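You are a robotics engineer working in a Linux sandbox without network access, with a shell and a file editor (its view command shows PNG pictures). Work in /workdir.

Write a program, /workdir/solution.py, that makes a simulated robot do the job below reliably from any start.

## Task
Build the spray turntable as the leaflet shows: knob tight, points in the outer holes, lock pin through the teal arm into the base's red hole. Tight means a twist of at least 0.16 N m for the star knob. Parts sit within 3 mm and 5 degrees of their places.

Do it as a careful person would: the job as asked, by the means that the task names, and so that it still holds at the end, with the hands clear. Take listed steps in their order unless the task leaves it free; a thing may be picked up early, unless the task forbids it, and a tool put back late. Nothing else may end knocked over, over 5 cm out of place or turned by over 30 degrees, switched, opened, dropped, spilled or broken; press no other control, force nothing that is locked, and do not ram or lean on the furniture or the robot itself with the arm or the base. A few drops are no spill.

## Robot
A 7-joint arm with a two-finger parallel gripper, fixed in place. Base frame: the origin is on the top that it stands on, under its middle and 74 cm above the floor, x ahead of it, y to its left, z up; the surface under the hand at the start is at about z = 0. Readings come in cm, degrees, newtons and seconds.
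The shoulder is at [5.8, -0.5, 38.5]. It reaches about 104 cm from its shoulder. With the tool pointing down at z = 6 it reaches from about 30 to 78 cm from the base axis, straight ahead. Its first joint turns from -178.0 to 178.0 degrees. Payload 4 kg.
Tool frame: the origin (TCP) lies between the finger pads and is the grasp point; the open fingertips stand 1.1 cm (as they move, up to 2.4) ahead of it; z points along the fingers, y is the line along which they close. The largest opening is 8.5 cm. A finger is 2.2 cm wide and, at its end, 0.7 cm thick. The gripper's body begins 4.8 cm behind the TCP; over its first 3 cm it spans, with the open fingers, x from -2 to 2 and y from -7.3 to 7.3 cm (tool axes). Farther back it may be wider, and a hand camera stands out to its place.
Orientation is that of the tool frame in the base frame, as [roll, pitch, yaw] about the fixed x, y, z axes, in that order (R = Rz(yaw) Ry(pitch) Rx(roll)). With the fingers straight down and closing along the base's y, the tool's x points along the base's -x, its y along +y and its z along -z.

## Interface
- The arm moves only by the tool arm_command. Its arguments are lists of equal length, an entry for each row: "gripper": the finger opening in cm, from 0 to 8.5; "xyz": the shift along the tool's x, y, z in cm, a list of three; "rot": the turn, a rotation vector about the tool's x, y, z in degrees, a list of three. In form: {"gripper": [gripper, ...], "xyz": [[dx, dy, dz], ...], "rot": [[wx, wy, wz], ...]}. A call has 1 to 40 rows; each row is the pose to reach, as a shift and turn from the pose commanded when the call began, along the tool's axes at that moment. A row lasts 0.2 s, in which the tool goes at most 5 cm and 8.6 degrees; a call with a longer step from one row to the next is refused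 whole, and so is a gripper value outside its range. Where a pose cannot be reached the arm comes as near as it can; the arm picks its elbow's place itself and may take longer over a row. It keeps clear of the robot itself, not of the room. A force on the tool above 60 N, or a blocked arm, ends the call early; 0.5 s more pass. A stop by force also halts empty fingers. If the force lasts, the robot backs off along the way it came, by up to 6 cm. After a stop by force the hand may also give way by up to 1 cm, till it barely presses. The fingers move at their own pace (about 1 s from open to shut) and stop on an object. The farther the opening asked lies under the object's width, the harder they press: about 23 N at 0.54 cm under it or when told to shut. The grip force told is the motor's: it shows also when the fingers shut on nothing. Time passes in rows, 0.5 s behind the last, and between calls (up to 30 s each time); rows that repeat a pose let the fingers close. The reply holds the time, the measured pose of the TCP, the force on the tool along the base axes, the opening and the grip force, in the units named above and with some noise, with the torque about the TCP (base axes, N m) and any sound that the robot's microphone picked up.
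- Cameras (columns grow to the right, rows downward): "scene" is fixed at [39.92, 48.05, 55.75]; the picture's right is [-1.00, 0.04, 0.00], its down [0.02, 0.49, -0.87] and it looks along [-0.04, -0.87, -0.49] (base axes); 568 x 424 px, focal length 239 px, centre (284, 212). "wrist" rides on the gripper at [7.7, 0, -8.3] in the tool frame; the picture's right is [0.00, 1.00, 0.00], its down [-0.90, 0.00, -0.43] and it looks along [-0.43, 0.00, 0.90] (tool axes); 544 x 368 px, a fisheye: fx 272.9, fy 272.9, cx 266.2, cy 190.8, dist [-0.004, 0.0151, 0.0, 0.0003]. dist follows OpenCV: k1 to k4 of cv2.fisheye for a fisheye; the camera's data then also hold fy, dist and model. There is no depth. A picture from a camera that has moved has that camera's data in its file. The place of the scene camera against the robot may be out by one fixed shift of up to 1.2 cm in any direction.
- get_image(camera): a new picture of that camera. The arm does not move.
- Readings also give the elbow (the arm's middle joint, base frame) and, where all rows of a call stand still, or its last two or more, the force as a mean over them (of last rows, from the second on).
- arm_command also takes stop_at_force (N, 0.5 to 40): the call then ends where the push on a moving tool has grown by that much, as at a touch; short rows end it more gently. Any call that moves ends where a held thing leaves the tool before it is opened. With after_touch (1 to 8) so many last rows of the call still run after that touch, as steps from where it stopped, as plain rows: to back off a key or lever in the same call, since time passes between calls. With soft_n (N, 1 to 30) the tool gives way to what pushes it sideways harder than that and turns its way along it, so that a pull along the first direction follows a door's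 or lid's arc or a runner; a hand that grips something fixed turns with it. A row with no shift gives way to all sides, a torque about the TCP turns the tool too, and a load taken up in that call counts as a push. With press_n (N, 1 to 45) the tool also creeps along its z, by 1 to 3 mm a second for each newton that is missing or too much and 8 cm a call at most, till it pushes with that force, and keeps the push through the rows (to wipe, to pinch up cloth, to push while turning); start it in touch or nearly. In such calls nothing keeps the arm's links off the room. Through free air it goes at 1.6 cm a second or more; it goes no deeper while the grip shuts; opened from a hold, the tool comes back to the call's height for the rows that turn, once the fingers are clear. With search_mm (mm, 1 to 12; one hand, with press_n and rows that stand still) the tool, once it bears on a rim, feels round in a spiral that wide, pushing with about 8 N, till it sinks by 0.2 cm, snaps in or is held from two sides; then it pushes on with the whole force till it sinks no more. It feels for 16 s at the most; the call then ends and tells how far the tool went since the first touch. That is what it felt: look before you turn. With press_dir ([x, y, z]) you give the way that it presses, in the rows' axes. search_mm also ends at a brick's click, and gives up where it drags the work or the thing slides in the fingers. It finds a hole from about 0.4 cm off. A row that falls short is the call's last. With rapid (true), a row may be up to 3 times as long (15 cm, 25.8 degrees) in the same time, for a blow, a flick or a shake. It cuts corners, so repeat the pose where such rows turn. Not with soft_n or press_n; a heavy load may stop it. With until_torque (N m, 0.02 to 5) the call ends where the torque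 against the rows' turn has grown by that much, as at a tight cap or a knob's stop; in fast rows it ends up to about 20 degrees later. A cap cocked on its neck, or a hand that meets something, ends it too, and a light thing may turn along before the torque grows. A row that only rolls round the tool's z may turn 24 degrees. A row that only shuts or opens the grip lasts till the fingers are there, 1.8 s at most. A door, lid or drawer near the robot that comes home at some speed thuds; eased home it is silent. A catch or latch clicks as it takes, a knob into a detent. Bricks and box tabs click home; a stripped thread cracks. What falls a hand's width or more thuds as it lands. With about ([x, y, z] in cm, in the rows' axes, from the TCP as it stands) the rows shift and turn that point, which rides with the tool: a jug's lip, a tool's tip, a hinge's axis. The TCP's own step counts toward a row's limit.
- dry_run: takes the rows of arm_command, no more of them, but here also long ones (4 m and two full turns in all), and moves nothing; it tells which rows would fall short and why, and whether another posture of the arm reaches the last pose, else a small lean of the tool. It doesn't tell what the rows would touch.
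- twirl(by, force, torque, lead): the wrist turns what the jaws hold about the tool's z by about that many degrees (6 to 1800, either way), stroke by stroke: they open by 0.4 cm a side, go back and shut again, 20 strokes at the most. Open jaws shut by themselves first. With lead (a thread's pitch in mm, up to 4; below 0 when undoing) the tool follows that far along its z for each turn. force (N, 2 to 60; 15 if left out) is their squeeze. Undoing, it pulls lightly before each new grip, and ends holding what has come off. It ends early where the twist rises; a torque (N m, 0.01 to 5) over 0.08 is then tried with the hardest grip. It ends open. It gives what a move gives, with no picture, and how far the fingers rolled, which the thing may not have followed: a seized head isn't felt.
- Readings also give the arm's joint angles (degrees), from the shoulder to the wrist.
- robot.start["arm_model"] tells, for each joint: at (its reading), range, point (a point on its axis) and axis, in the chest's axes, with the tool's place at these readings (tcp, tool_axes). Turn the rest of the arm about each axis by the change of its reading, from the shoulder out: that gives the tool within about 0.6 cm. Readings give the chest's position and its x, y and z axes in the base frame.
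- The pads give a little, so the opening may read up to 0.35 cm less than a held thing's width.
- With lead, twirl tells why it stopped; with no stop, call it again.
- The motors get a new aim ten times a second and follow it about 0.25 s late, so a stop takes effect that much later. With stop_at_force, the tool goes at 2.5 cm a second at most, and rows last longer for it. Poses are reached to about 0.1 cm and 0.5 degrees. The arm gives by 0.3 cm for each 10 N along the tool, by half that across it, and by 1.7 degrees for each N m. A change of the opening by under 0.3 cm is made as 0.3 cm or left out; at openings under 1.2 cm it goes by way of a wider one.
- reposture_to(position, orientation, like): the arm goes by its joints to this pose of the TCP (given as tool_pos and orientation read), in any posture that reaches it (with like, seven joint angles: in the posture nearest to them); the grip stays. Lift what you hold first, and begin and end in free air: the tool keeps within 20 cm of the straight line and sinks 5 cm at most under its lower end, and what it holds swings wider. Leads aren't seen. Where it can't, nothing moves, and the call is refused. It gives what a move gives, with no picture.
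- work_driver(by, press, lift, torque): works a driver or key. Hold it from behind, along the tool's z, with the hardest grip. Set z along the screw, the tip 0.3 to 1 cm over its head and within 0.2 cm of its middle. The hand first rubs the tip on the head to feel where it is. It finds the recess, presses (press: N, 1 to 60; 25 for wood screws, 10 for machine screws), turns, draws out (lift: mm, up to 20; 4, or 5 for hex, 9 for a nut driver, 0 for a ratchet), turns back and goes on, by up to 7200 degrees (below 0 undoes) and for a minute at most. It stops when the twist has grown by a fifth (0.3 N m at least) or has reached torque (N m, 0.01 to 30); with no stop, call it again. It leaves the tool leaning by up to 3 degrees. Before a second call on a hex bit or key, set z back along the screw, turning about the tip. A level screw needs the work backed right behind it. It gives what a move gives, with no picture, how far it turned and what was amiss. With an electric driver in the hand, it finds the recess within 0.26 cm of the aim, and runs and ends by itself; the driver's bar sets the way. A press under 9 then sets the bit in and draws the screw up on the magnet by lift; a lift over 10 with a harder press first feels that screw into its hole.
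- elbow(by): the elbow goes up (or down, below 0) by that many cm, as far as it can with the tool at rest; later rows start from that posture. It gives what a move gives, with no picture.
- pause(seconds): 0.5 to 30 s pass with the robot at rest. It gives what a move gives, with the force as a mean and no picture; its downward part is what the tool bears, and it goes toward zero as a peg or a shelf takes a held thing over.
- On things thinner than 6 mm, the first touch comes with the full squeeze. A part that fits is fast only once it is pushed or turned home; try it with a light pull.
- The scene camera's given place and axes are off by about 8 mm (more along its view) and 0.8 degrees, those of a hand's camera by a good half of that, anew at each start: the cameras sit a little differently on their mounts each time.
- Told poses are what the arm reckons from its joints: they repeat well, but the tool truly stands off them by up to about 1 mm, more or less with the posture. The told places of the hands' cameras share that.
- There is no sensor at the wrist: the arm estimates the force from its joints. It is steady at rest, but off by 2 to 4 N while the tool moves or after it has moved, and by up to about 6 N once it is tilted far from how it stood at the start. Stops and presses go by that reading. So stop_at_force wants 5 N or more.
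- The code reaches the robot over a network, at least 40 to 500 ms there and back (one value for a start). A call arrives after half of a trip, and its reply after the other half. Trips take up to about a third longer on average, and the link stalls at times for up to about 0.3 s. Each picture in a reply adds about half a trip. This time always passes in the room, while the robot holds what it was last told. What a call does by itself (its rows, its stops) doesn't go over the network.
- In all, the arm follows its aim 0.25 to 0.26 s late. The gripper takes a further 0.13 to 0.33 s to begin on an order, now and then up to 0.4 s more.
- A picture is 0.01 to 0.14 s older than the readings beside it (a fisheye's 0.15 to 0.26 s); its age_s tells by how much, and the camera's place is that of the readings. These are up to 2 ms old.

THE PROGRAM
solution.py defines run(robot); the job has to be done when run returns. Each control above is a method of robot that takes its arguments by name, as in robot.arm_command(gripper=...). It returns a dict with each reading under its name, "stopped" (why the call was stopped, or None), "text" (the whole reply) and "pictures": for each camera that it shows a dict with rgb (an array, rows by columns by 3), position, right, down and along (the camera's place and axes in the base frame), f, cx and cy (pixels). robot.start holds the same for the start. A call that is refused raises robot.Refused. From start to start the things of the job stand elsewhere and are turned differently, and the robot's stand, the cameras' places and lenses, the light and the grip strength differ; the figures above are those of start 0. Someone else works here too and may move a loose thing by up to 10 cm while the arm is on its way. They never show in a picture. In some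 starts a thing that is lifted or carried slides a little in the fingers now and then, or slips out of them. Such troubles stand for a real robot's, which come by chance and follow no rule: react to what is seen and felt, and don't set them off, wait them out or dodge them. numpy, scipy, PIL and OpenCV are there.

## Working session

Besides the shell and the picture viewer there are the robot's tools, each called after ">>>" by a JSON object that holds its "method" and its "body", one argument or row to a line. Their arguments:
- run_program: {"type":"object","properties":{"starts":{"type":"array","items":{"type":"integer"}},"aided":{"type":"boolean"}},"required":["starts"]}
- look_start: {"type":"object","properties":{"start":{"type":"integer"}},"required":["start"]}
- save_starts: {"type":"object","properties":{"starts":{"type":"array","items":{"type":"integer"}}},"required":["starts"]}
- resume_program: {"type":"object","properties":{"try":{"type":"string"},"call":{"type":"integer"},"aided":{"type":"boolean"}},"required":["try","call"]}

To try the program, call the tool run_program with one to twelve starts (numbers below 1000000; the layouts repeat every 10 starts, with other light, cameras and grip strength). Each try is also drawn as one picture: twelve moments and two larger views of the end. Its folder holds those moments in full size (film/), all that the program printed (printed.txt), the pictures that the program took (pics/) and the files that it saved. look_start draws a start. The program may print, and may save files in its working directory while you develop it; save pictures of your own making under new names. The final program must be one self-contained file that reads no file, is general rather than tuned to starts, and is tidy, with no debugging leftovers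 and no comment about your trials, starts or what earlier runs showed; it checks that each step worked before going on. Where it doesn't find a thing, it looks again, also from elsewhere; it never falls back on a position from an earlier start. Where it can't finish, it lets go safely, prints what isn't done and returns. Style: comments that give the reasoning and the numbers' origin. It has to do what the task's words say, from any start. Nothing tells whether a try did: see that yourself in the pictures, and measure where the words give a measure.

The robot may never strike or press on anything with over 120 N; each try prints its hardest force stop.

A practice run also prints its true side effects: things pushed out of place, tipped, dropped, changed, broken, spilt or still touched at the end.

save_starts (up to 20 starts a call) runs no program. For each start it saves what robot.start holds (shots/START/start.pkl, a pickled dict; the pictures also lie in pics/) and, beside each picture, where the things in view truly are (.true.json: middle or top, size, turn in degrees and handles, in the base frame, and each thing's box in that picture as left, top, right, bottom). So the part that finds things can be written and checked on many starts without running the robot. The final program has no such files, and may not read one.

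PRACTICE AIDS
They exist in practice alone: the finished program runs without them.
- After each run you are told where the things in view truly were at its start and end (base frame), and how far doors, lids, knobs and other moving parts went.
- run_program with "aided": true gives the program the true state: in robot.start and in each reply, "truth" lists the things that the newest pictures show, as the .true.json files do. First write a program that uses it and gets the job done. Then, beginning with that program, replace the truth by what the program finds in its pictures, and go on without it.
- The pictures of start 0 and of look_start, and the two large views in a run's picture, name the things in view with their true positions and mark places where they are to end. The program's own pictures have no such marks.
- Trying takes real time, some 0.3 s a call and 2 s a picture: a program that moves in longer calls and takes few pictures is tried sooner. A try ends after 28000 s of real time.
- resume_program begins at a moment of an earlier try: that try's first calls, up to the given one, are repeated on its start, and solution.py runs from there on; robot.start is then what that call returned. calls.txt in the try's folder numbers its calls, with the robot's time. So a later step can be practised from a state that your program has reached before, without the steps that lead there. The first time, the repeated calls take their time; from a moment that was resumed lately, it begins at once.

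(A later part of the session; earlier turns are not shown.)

>>> {"method": "run_program", "body": {
  "starts": [320,321,322,323,324,325,326,327,328,329]
}}

```text
start 320: the program ran to its end; ended at 783 s after 426 calls; force stops 0; side effects: none; picture: runs/046_start320/film.png
truly, at the start (base frame, cm): turntable base middle [51.9, -11.7, 4.1], turned -46.0 degrees; bearing race middle [80.2, -18.6, 1.8], turned 170.0 degrees; roller cage middle [78.9, -25.6, 1.9], turned 170.0 degrees; bearing race middle [72.3, -17.1, 1.8], turned 170.0 degrees; lower cross arm middle [63.8, -45.0, 0.9], turned 131.0 degrees; upper cross arm middle [22.6, 0.9, 0.9], turned 132.0 degrees; nylon washer middle [71.0, -24.2, 1.8], turned 170.0 degrees; lock pin middle [35.2, 8.0, 4.4], turned 150.0 degrees; painting point middle [47.8, 7.6, 3.7], turned 150.0 degrees; painting point middle [44.8, 2.4, 3.7], turned 150.0 degrees; painting point middle [43.0, 10.4, 3.7], turned 150.0 degrees; painting point middle [40.0, 5.2, 3.7], turned 150.0 degrees; star knob middle [38.2, 13.2, 3.8], turned 150.0 degrees; leaflet middle [26.7, -35.9, 13.3], turned 123.0 degrees
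truly, at the end (base frame, cm): turntable base middle [51.9, -11.7, 4.1], turned -46.0 degrees; lower cross arm middle [51.9, -11.7, 5.4], turned 134.0 degrees; upper cross arm middle [52.0, -11.7, 5.4], turned -136.0 degrees; nylon washer middle [51.9, -11.7, 6.5], turned -133.0 degrees; lock pin middle [55.7, -15.7, 4.5], turned 121.0 degrees; painting point middle [41.5, -0.9, 7.5], turned 137.0 degrees; painting point middle [62.8, -1.3, 7.5], turned 121.0 degrees; painting point middle [62.3, -22.5, 7.5], turned 121.0 degrees; painting point middle [41.2, -22.1, 7.5], turned 60.0 degrees; star knob middle [51.9, -11.7, 8.2], turned 138.0 degrees; point block middle [41.4, 7.8, 1.2], turned 150.0 degrees; bearing board middle [75.2, -21.3, 0.8], turned 170.0 degrees; leaflet middle [26.7, -35.9, 13.3], turned 123.0 degrees
nylon washer: the base is not where it was
nylon washer: the base is not where it was
The turntable is built.

start 321: the program ran to its end; ended at 783 s after 755 calls; force stops 0; side effects: none; picture: runs/046_start321/film.png
truly, at the start (base frame, cm): turntable base middle [35.0, 30.0, 4.1], turned 147.0 degrees; bearing race middle [66.2, 47.7, 1.8], turned -169.0 degrees; roller cage middle [67.6, 40.6, 1.9], turned -169.0 degrees; bearing race middle [58.4, 46.2, 1.8], turned -169.0 degrees; lower cross arm middle [67.6, 27.1, 0.9], turned 171.0 degrees; upper cross arm middle [5.0, 26.5, 0.9], turned 180.0 degrees; nylon washer middle [59.7, 39.1, 1.8], turned -169.0 degrees; lock pin middle [-1.7, 34.8, 4.4], turned 173.0 degrees; painting point middle [17.6, 42.9, 2.8], turned 73.0 degrees; painting point middle [9.2, 33.6, 3.7], turned 173.0 degrees; painting point middle [4.4, 40.1, 3.7], turned 173.0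 degrees; painting point middle [3.7, 34.2, 3.7], turned 173.0 degrees; star knob middle [-1.0, 40.8, 3.8], turned 173.0 degrees; point block middle [4.1, 37.2, 1.2], turned 173.0 degrees
truly, at the end (base frame, cm): turntable base middle [35.0, 30.0, 4.1], turned 147.0 degrees; lower cross arm middle [35.0, 30.0, 5.4], turned 146.0 degrees; upper cross arm middle [35.1, 30.0, 5.4], turned 56.0 degrees; nylon washer middle [35.1, 30.0, 6.5], turned 129.0 degrees; lock pin middle [30.5, 33.1, 4.5], turned 174.0 degrees; painting point middle [47.4, 21.6, 7.5], turned -3.0 degrees; painting point middle [43.5, 42.4, 7.5], turned 99.0 degrees; painting point middle [26.7, 17.6, 7.5], turned 127.0 degrees; painting point middle [22.6, 38.4, 7.5], turned 143.0 degrees; star knob middle [35.0, 30.0, 8.2], turned 77.0 degrees; leaflet middle [41.4, 2.3, 13.3], turned 172.0 degrees
The turntable is built.

start 322: the program ran to its end; ended at 932 s after 392 calls; force stops 0; side effects: none; picture: runs/046_start322/film.png
truly, at the start (base frame, cm): turntable base middle [28.6, 41.0, 4.1], turned 13.0 degrees; bearing race middle [47.7, 6.6, 1.8], turned 56.0 degrees; roller cage middle [41.7, 10.6, 1.9], turned 56.0 degrees; bearing race middle [52.2, 13.3, 1.8], turned 56.0 degrees; lower cross arm middle [29.7, 9.6, 0.9], turned 88.0 degrees; upper cross arm middle [24.4, 75.2, 0.9], turned 92.0 degrees; nylon washer middle [46.2, 17.3, 1.8], turned 56.0 degrees; lock pin middle [34.5, 67.4, 4.4], turned 105.0 degrees; painting point middle [43.2, 58.4, 3.7], turned 105.0 degrees; painting point middle [37.4, 56.8, 3.7], turned 105.0 degrees; painting point middle [41.7, 63.7, 3.7], turned 105.0 degrees; painting point middle [35.9, 62.1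, 3.7], turned 105.0 degrees; star knob middle [40.3, 69.0, 3.8], turned 105.0 degrees; leaflet middle [5.0, 44.3, 13.3], turned 94.0 degrees; point block middle [38.8, 62.9, 1.2], turned 105.0 degrees
truly, at the end (base frame, cm): turntable base middle [28.6, 41.0, 4.1], turned 13.0 degrees; lower cross arm middle [28.6, 41.0, 5.4], turned -166.0 degrees; upper cross arm middle [28.6, 41.0, 5.4], turned 104.0 degrees; nylon washer middle [28.6, 41.0, 6.5], turned 146.0 degrees; lock pin middle [34.0, 42.3, 4.5], turned 91.0 degrees; painting point middle [43.2, 44.5, 7.5], turned 90.0 degrees; painting point middle [32.1, 26.5, 7.5], turned 90.0 degrees; painting point middle [14.0, 37.5, 7.5], turned 90.0 degrees; painting point middle [25.1, 55.6, 7.5], turned 120.0 degrees; star knob middle [28.6, 41.0, 8.2], turned 92.0 degrees; leaflet middle [1.7, 44.2, 13.3], turned 93.0 degrees; point block middle [38.7, 62.8, 1.2], turned 105.0 degrees
The turntable is built.

start 323: the program ran to its end; ended at 700 s after 368 calls; force stops 0; side effects: none; picture: runs/046_start323/film.png
truly, at the start (base frame, cm): turntable base middle [45.5, -12.0, 4.1], turned -147.0 degrees; bearing race middle [80.0, -33.8, 1.8], turned 142.0 degrees; roller cage middle [75.5, -39.4, 1.9], turned 142.0 degrees; bearing race middle [73.7, -28.8, 1.8], turned 142.0 degrees; lower cross arm middle [59.6, -39.7, 0.9], turned 139.0 degrees; upper cross arm middle [22.0, 5.1, 0.9], turned 117.0 degrees; nylon washer middle [69.2, -34.5, 1.8], turned 142.0 degrees; lock pin middle [34.1, 26.2, 4.4], turned 112.0 degrees; painting point middle [43.8, 18.2, 3.7], turned 112.0 degrees; painting point middle [38.2, 16.0, 3.7], turned 112.0 degrees; painting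 point middle [41.7, 23.3, 3.7], turned 112.0 degrees; painting point middle [36.2, 21.1, 3.7], turned 112.0 degrees; star knob middle [39.7, 28.4, 3.8], turned 112.0 degrees; leaflet middle [28.2, -32.3, 13.3], turned 140.0 degrees
truly, at the end (base frame, cm): turntable base middle [45.5, -12.0, 4.1], turned -147.0 degrees; lower cross arm middle [45.5, -12.0, 5.4], turned -148.0 degrees; upper cross arm middle [45.5, -12.1, 5.4], turned 122.0 degrees; nylon washer middle [45.5, -12.0, 6.5], turned 81.0 degrees; lock pin middle [40.8, -15.0, 4.5], turned 66.0 degrees; painting point middle [53.5, -24.8, 7.5], turned 25.0 degrees; painting point middle [37.5, 0.6, 7.5], turned 53.0 degrees; painting point middle [32.8, -20.1, 7.5], turned 49.0 degrees; painting point middle [58.1, -4.0, 7.5], turned 81.0 degrees; star knob middle [45.5, -12.0, 8.2], turned 11.0 degrees; leaflet middle [28.2, -32.3, 13.3], turned 140.0 degrees
The turntable is built.

start 324: the program ran to its end; ended at 759 s after 412 calls; force stops 0; side effects: none; picture: runs/046_start324/film.png
truly, at the start (base frame, cm): turntable base middle [44.2, 15.0, 4.1], turned -131.0 degrees; bearing race middle [40.2, -14.0, 1.8], turned 48.0 degrees; roller cage middle [34.8, -9.2, 1.9], turned 48.0 degrees; bearing race middle [45.5, -8.0, 1.8], turned 48.0 degrees; lower cross arm middle [15.6, -7.5, 0.9], turned -127.0 degrees; upper cross arm middle [58.2, 44.9, 0.9], turned 33.0 degrees; nylon washer middle [40.1, -3.2, 1.8], turned 48.0 degrees; lock pin middle [66.2, 37.5, 4.4], turned 66.0 degrees; painting point middle [67.3, 25.0, 3.7], turned 66.0 degrees; painting point middle [61.8, 27.4, 3.7], turned 66.0 degrees; painting point middle [69.5, 30.0, 3.7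], turned 66.0 degrees; painting point middle [64.0, 32.4, 3.7], turned 66.0 degrees; star knob middle [71.7, 35.1, 3.8], turned 66.0 degrees; bearing board middle [40.2, -8.6, 0.8], turned 48.0 degrees
truly, at the end (base frame, cm): turntable base middle [44.2, 15.0, 4.1], turned -131.0 degrees; lower cross arm middle [44.2, 15.0, 5.4], turned -131.0 degrees; upper cross arm middle [44.1, 15.0, 5.4], turned -41.0 degrees; nylon washer middle [44.2, 15.0, 6.5], turned 108.0 degrees; lock pin middle [40.6, 10.8, 4.5], turned 48.0 degrees; painting point middle [32.7, 24.7, 7.5], turned 97.0 degrees; painting point middle [53.9, 26.3, 7.5], turned 66.0 degrees; painting point middle [34.3, 3.6, 7.5], turned 34.0 degrees; painting point middle [55.5, 5.2, 7.5], turned 36.0 degrees; star knob middle [44.2, 15.0, 8.2], turned 46.0 degrees; bearing board middle [40.2, -8.6, 0.8], turned 48.0 degrees; point block middle [66.6, 31.2, 1.2], turned 66.0 degrees
teal arm: stopped in row 2: the held thing left the tool; the commanded pose is now the measured one
  the teal arm has left the fingers
teal arm: stopped in row 5: the held thing left the tool; the commanded pose is now the measured one
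  the teal arm has left the fingers
The turntable is built.

start 325: the program ran to its end; ended at 736 s after 383 calls; force stops 0; side effects: none; picture: runs/046_start325/film.png
truly, at the start (base frame, cm): turntable base middle [45.0, -4.8, 4.1], turned -75.0 degrees; bearing race middle [84.2, -14.8, 1.8], turned 138.0 degrees; roller cage middle [79.4, -20.1, 1.9], turned 138.0 degrees; bearing race middle [78.3, -9.4, 1.8], turned 138.0 degrees; lower cross arm middle [71.1, -28.0, 0.9], turned -47.0 degrees; upper cross arm middle [23.3, 17.5, 0.9], turned 122.0 degrees; nylon washer middle [73.5, -14.8, 1.8], turned 138.0 degrees; lock pin middle [36.8, 26.9, 4.4], turned 170.0 degrees; painting point middle [48.7, 31.0, 3.7], turned 170.0 degrees; painting point middle [47.7, 25.1, 3.7], turned 170.0 degrees; painting point middle [24.6, 38.9, 2.8], turned 155.0 degrees; painting point middle [42.3, 26.0, 3.7], turned 170.0 degrees; star knob middle [37.9, 32.8, 3.8], turned 170.0 degrees; leaflet middle [28.4, -24.1, 13.3], turned 137.0 degrees
truly, at the end (base frame, cm): turntable base middle [45.0, -4.8, 4.1], turned -75.0 degrees; lower cross arm middle [45.1, -4.8, 5.4], turned -75.0 degrees; upper cross arm middle [45.0, -4.8, 5.4], turned -165.0 degrees; nylon washer middle [45.0, -4.8, 6.5], turned 94.0 degrees; lock pin middle [46.5, -10.1, 4.5], turned 79.0 degrees; painting point middle [30.5, -8.7, 7.5], turned 126.0 degrees; painting point middle [59.4, -0.8, 7.5], turned 142.0 degrees; painting point middle [41.1, 9.7, 7.5], turned 109.0 degrees; painting point middle [49.0, -19.2, 7.5], turned 110.0 degrees; star knob middle [45.0, -4.8, 8.2], turned 92.0 degrees; leaflet middle [28.4, -24.1, 13.3], turned 137.0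 degrees
The turntable is built.

start 326: the program ran to its end; ended at 831 s after 391 calls; force stops 0; side effects: none; picture: runs/046_start326/film.png
truly, at the start (base frame, cm): turntable base middle [50.8, -7.0, 4.1], turned 28.0 degrees; bearing race middle [81.5, -14.2, 1.8], turned 131.0 degrees; roller cage middle [76.0, -18.9, 1.9], turned 131.0 degrees; bearing race middle [76.3, -8.1, 1.8], turned 131.0 degrees; lower cross arm middle [67.2, -34.3, 0.9], turned 145.0 degrees; upper cross arm middle [27.6, 15.3, 0.9], turned 136.0 degrees; nylon washer middle [70.8, -12.8, 1.8], turned 131.0 degrees; lock pin middle [39.2, 23.3, 4.4], turned 110.0 degrees; painting point middle [48.6, 14.9, 3.7], turned 110.0 degrees; painting point middle [42.9, 12.9, 3.7], turned 110.0 degrees; painting point middle [46.7, 20.1, 3.7], turned 110.0 degrees; painting point middle [41.0, 18.1, 3.7], turned 110.0 degrees; star knob middle [44.8, 25.3, 3.8], turned 110.0 degrees; bearing board middle [76.2, -13.5, 0.8], turned 131.0 degrees; leaflet middle [30.3, -32.0, 13.3], turned 130.0 degrees; point block middle [43.9, 19.1, 1.2], turned 110.0 degrees
truly, at the end (base frame, cm): turntable base middle [50.8, -7.0, 4.1], turned 28.0 degrees; lower cross arm middle [50.8, -7.0, 5.4], turned -153.0 degrees; upper cross arm middle [50.9, -7.0, 5.4], turned 118.0 degrees; nylon washer middle [50.9, -7.0, 6.5], turned 69.0 degrees; lock pin middle [55.7, -4.4, 4.5], turned 84.0 degrees; painting point middle [43.9, 6.4, 7.5], turned 141.0 degrees; painting point middle [64.1, -0.1, 7.5], turned 51.0 degrees; painting point middle [57.8, -20.3, 7.5], turned 65.0 degrees; painting point middle [37.5, -13.9, 7.5], turned 52.0 degrees; star knob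 middle [50.8, -7.0, 8.2], turned 16.0 degrees; leaflet middle [30.3, -32.0, 13.3], turned 130.0 degrees; point block middle [43.8, 19.0, 1.2], turned 110.0 degrees; bearing board middle [76.2, -13.5, 0.8], turned 130.0 degrees
The turntable is built.

start 327: the program ran to its end; ended at 788 s after 409 calls; force stops 0; side effects: none; picture: runs/046_start327/film.png
truly, at the start (base frame, cm): turntable base middle [46.9, -2.6, 4.1], turned 84.0 degrees; bearing race middle [79.7, -9.0, 1.8], turned 172.0 degrees; roller cage middle [78.7, -16.1, 1.9], turned 172.0 degrees; bearing race middle [71.8, -7.9, 1.8], turned 172.0 degrees; lower cross arm middle [64.8, -28.1, 0.9], turned 122.0 degrees; upper cross arm middle [19.1, 18.0, 0.9], turned 132.0 degrees; nylon washer middle [70.8, -15.1, 1.8], turned 172.0 degrees; lock pin middle [30.6, 21.2, 4.4], turned 154.0 degrees; painting point middle [46.8, 31.3, 1.1], turned -86.0 degrees; painting point middle [40.4, 16.4, 3.7], turned 154.0 degrees; painting point middle [38.1, 24.2, 3.7], turned 154.0 degrees; painting point middle [35.5, 18.8, 3.7], turned 154.0 degrees; star knob middle [33.2, 26.6, 3.8], turned 154.0 degrees; leaflet middle [26.6, -22.8, 13.3], turned 121.0 degrees; bearing board middle [75.3, -12.0, 0.8], turned 172.0 degrees
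truly, at the end (base frame, cm): turntable base middle [46.9, -2.6, 4.1], turned 84.0 degrees; lower cross arm middle [46.9, -2.6, 5.4], turned -95.0 degrees; upper cross arm middle [47.0, -2.6, 5.4], turned 175.0 degrees; nylon washer middle [47.0, -2.6, 6.5], turned -108.0 degrees; lock pin middle [47.4, 2.9, 4.5], turned 167.0 degrees; painting point middle [48.1, 12.3, 7.5], turned -25.0 degrees; painting point middle [61.9, -3.9, 7.5], turned 123.0 degrees; painting point middle [32.0, -1.5, 7.5], turned 124.0 degrees; painting point middle [45.7, -17.6, 7.5], turned 94.0 degrees; star knob middle [46.9, -2.6, 8.2], turned 158.0 degrees; leaflet middle [26.6, -22.8, 13.3], turned 121.0 degrees; point block middle [36.8, 21.5, 1.2], turned 154.0 degrees
teal arm: the teal arm lies 5 cm from where it was
The turntable is built.

start 328: the program ran to its end; ended at 699 s after 360 calls; force stops 0; side effects: none; picture: runs/046_start328/film.png
truly, at the start (base frame, cm): turntable base middle [44.7, -2.4, 4.1], turned -41.0 degrees; bearing race middle [83.7, -19.6, 1.8], turned 159.0 degrees; roller cage middle [81.1, -26.3, 1.9], turned 159.0 degrees; bearing race middle [76.2, -16.7, 1.8], turned 159.0 degrees; lower cross arm middle [65.7, -30.9, 0.9], turned 139.0 degrees; upper cross arm middle [20.8, 15.2, 0.9], turned 141.0 degrees; nylon washer middle [73.6, -23.4, 1.8], turned 159.0 degrees; lock pin middle [39.0, 28.0, 4.4], turned 126.0 degrees; painting point middle [50.4, 22.6, 3.7], turned 126.0 degrees; painting point middle [45.5, 19.1, 3.7], turned 126.0 degrees; painting point middle [47.1, 27.1, 3.7], turned 126.0 degrees; painting point middle [42.3, 23.5, 3.7], turned 126.0 degrees; star knob middle [43.9, 31.5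, 3.8], turned 126.0 degrees; point block middle [44.7, 25.3, 1.2], turned 126.0 degrees
truly, at the end (base frame, cm): turntable base middle [44.6, -2.4, 4.1], turned -41.0 degrees; lower cross arm middle [44.6, -2.3, 5.4], turned 139.0 degrees; upper cross arm middle [44.6, -2.4, 5.4], turned 50.0 degrees; nylon washer middle [44.7, -2.4, 6.5], turned -97.0 degrees; lock pin middle [48.8, -5.9, 4.5], turned 63.0 degrees; painting point middle [54.4, 9.1, 7.5], turned 141.0 degrees; painting point middle [56.0, -12.1, 7.5], turned 111.0 degrees; painting point middle [33.2, 7.4, 7.5], turned 112.0 degrees; painting point middle [34.9, -13.7, 7.5], turned 66.0 degrees; star knob middle [44.6, -2.4, 8.2], turned 31.0 degrees; leaflet middle [36.6, -30.2, 13.3], turned 148.0 degrees; point block middle [44.6, 25.3, 1.2], turned 126.0 degrees
The turntable is built.

start 329: the program ran to its end; ended at 840 s after 357 calls; force stops 0; side effects: none; picture: runs/046_start329/film.png
truly, at the start (base frame, cm): turntable base middle [44.3, -18.0, 4.1], turned 53.0 degrees; bearing race middle [74.4, -22.2, 1.8], turned 171.0 degrees; roller cage middle [73.3, -29.3, 1.9], turned 171.0 degrees; bearing race middle [66.5, -21.0, 1.8], turned 171.0 degrees; lower cross arm middle [56.8, -46.5, 0.9], turned 127.0 degrees; upper cross arm middle [23.0, 1.2, 0.9], turned 140.0 degrees; nylon washer middle [65.4, -28.1, 1.8], turned 171.0 degrees; lock pin middle [32.0, 16.6, 4.4], turned 109.0 degrees; painting point middle [41.3, 8.1, 3.7], turned 109.0 degrees; painting point middle [35.6, 6.2, 3.7], turned 109.0 degrees; painting point middle [39.5, 13.3, 3.7], turned 109.0 degrees; painting point middle [33.8, 11.4, 3.7], turned 109.0 degrees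; star knob middle [37.7, 18.5, 3.8], turned 109.0 degrees; point block middle [36.6, 12.3, 1.2], turned 109.0 degrees
truly, at the end (base frame, cm): turntable base middle [44.3, -18.0, 4.1], turned 53.0 degrees; lower cross arm middle [44.3, -18.0, 5.4], turned -127.0 degrees; upper cross arm middle [44.3, -18.0, 5.4], turned 143.0 degrees; nylon washer middle [44.3, -18.0, 6.5], turned -126.0 degrees; lock pin middle [47.6, -13.6, 4.5], turned 95.0 degrees; painting point middle [56.3, -27.0, 7.5], turned 93.0 degrees; painting point middle [35.3, -30.0, 7.5], turned 79.0 degrees; painting point middle [32.3, -9.0, 7.5], turned 78.0 degrees; painting point middle [53.3, -5.9, 7.5], turned 94.0 degrees; star knob middle [44.3, -18.0, 8.2], turned 3.0 degrees; leaflet middle [21.9, -37.6, 13.3], turned 136.0 degrees; bearing board middle [69.9, -25.1, 0.8], turned 171.0 degrees
The turntable is built.
```

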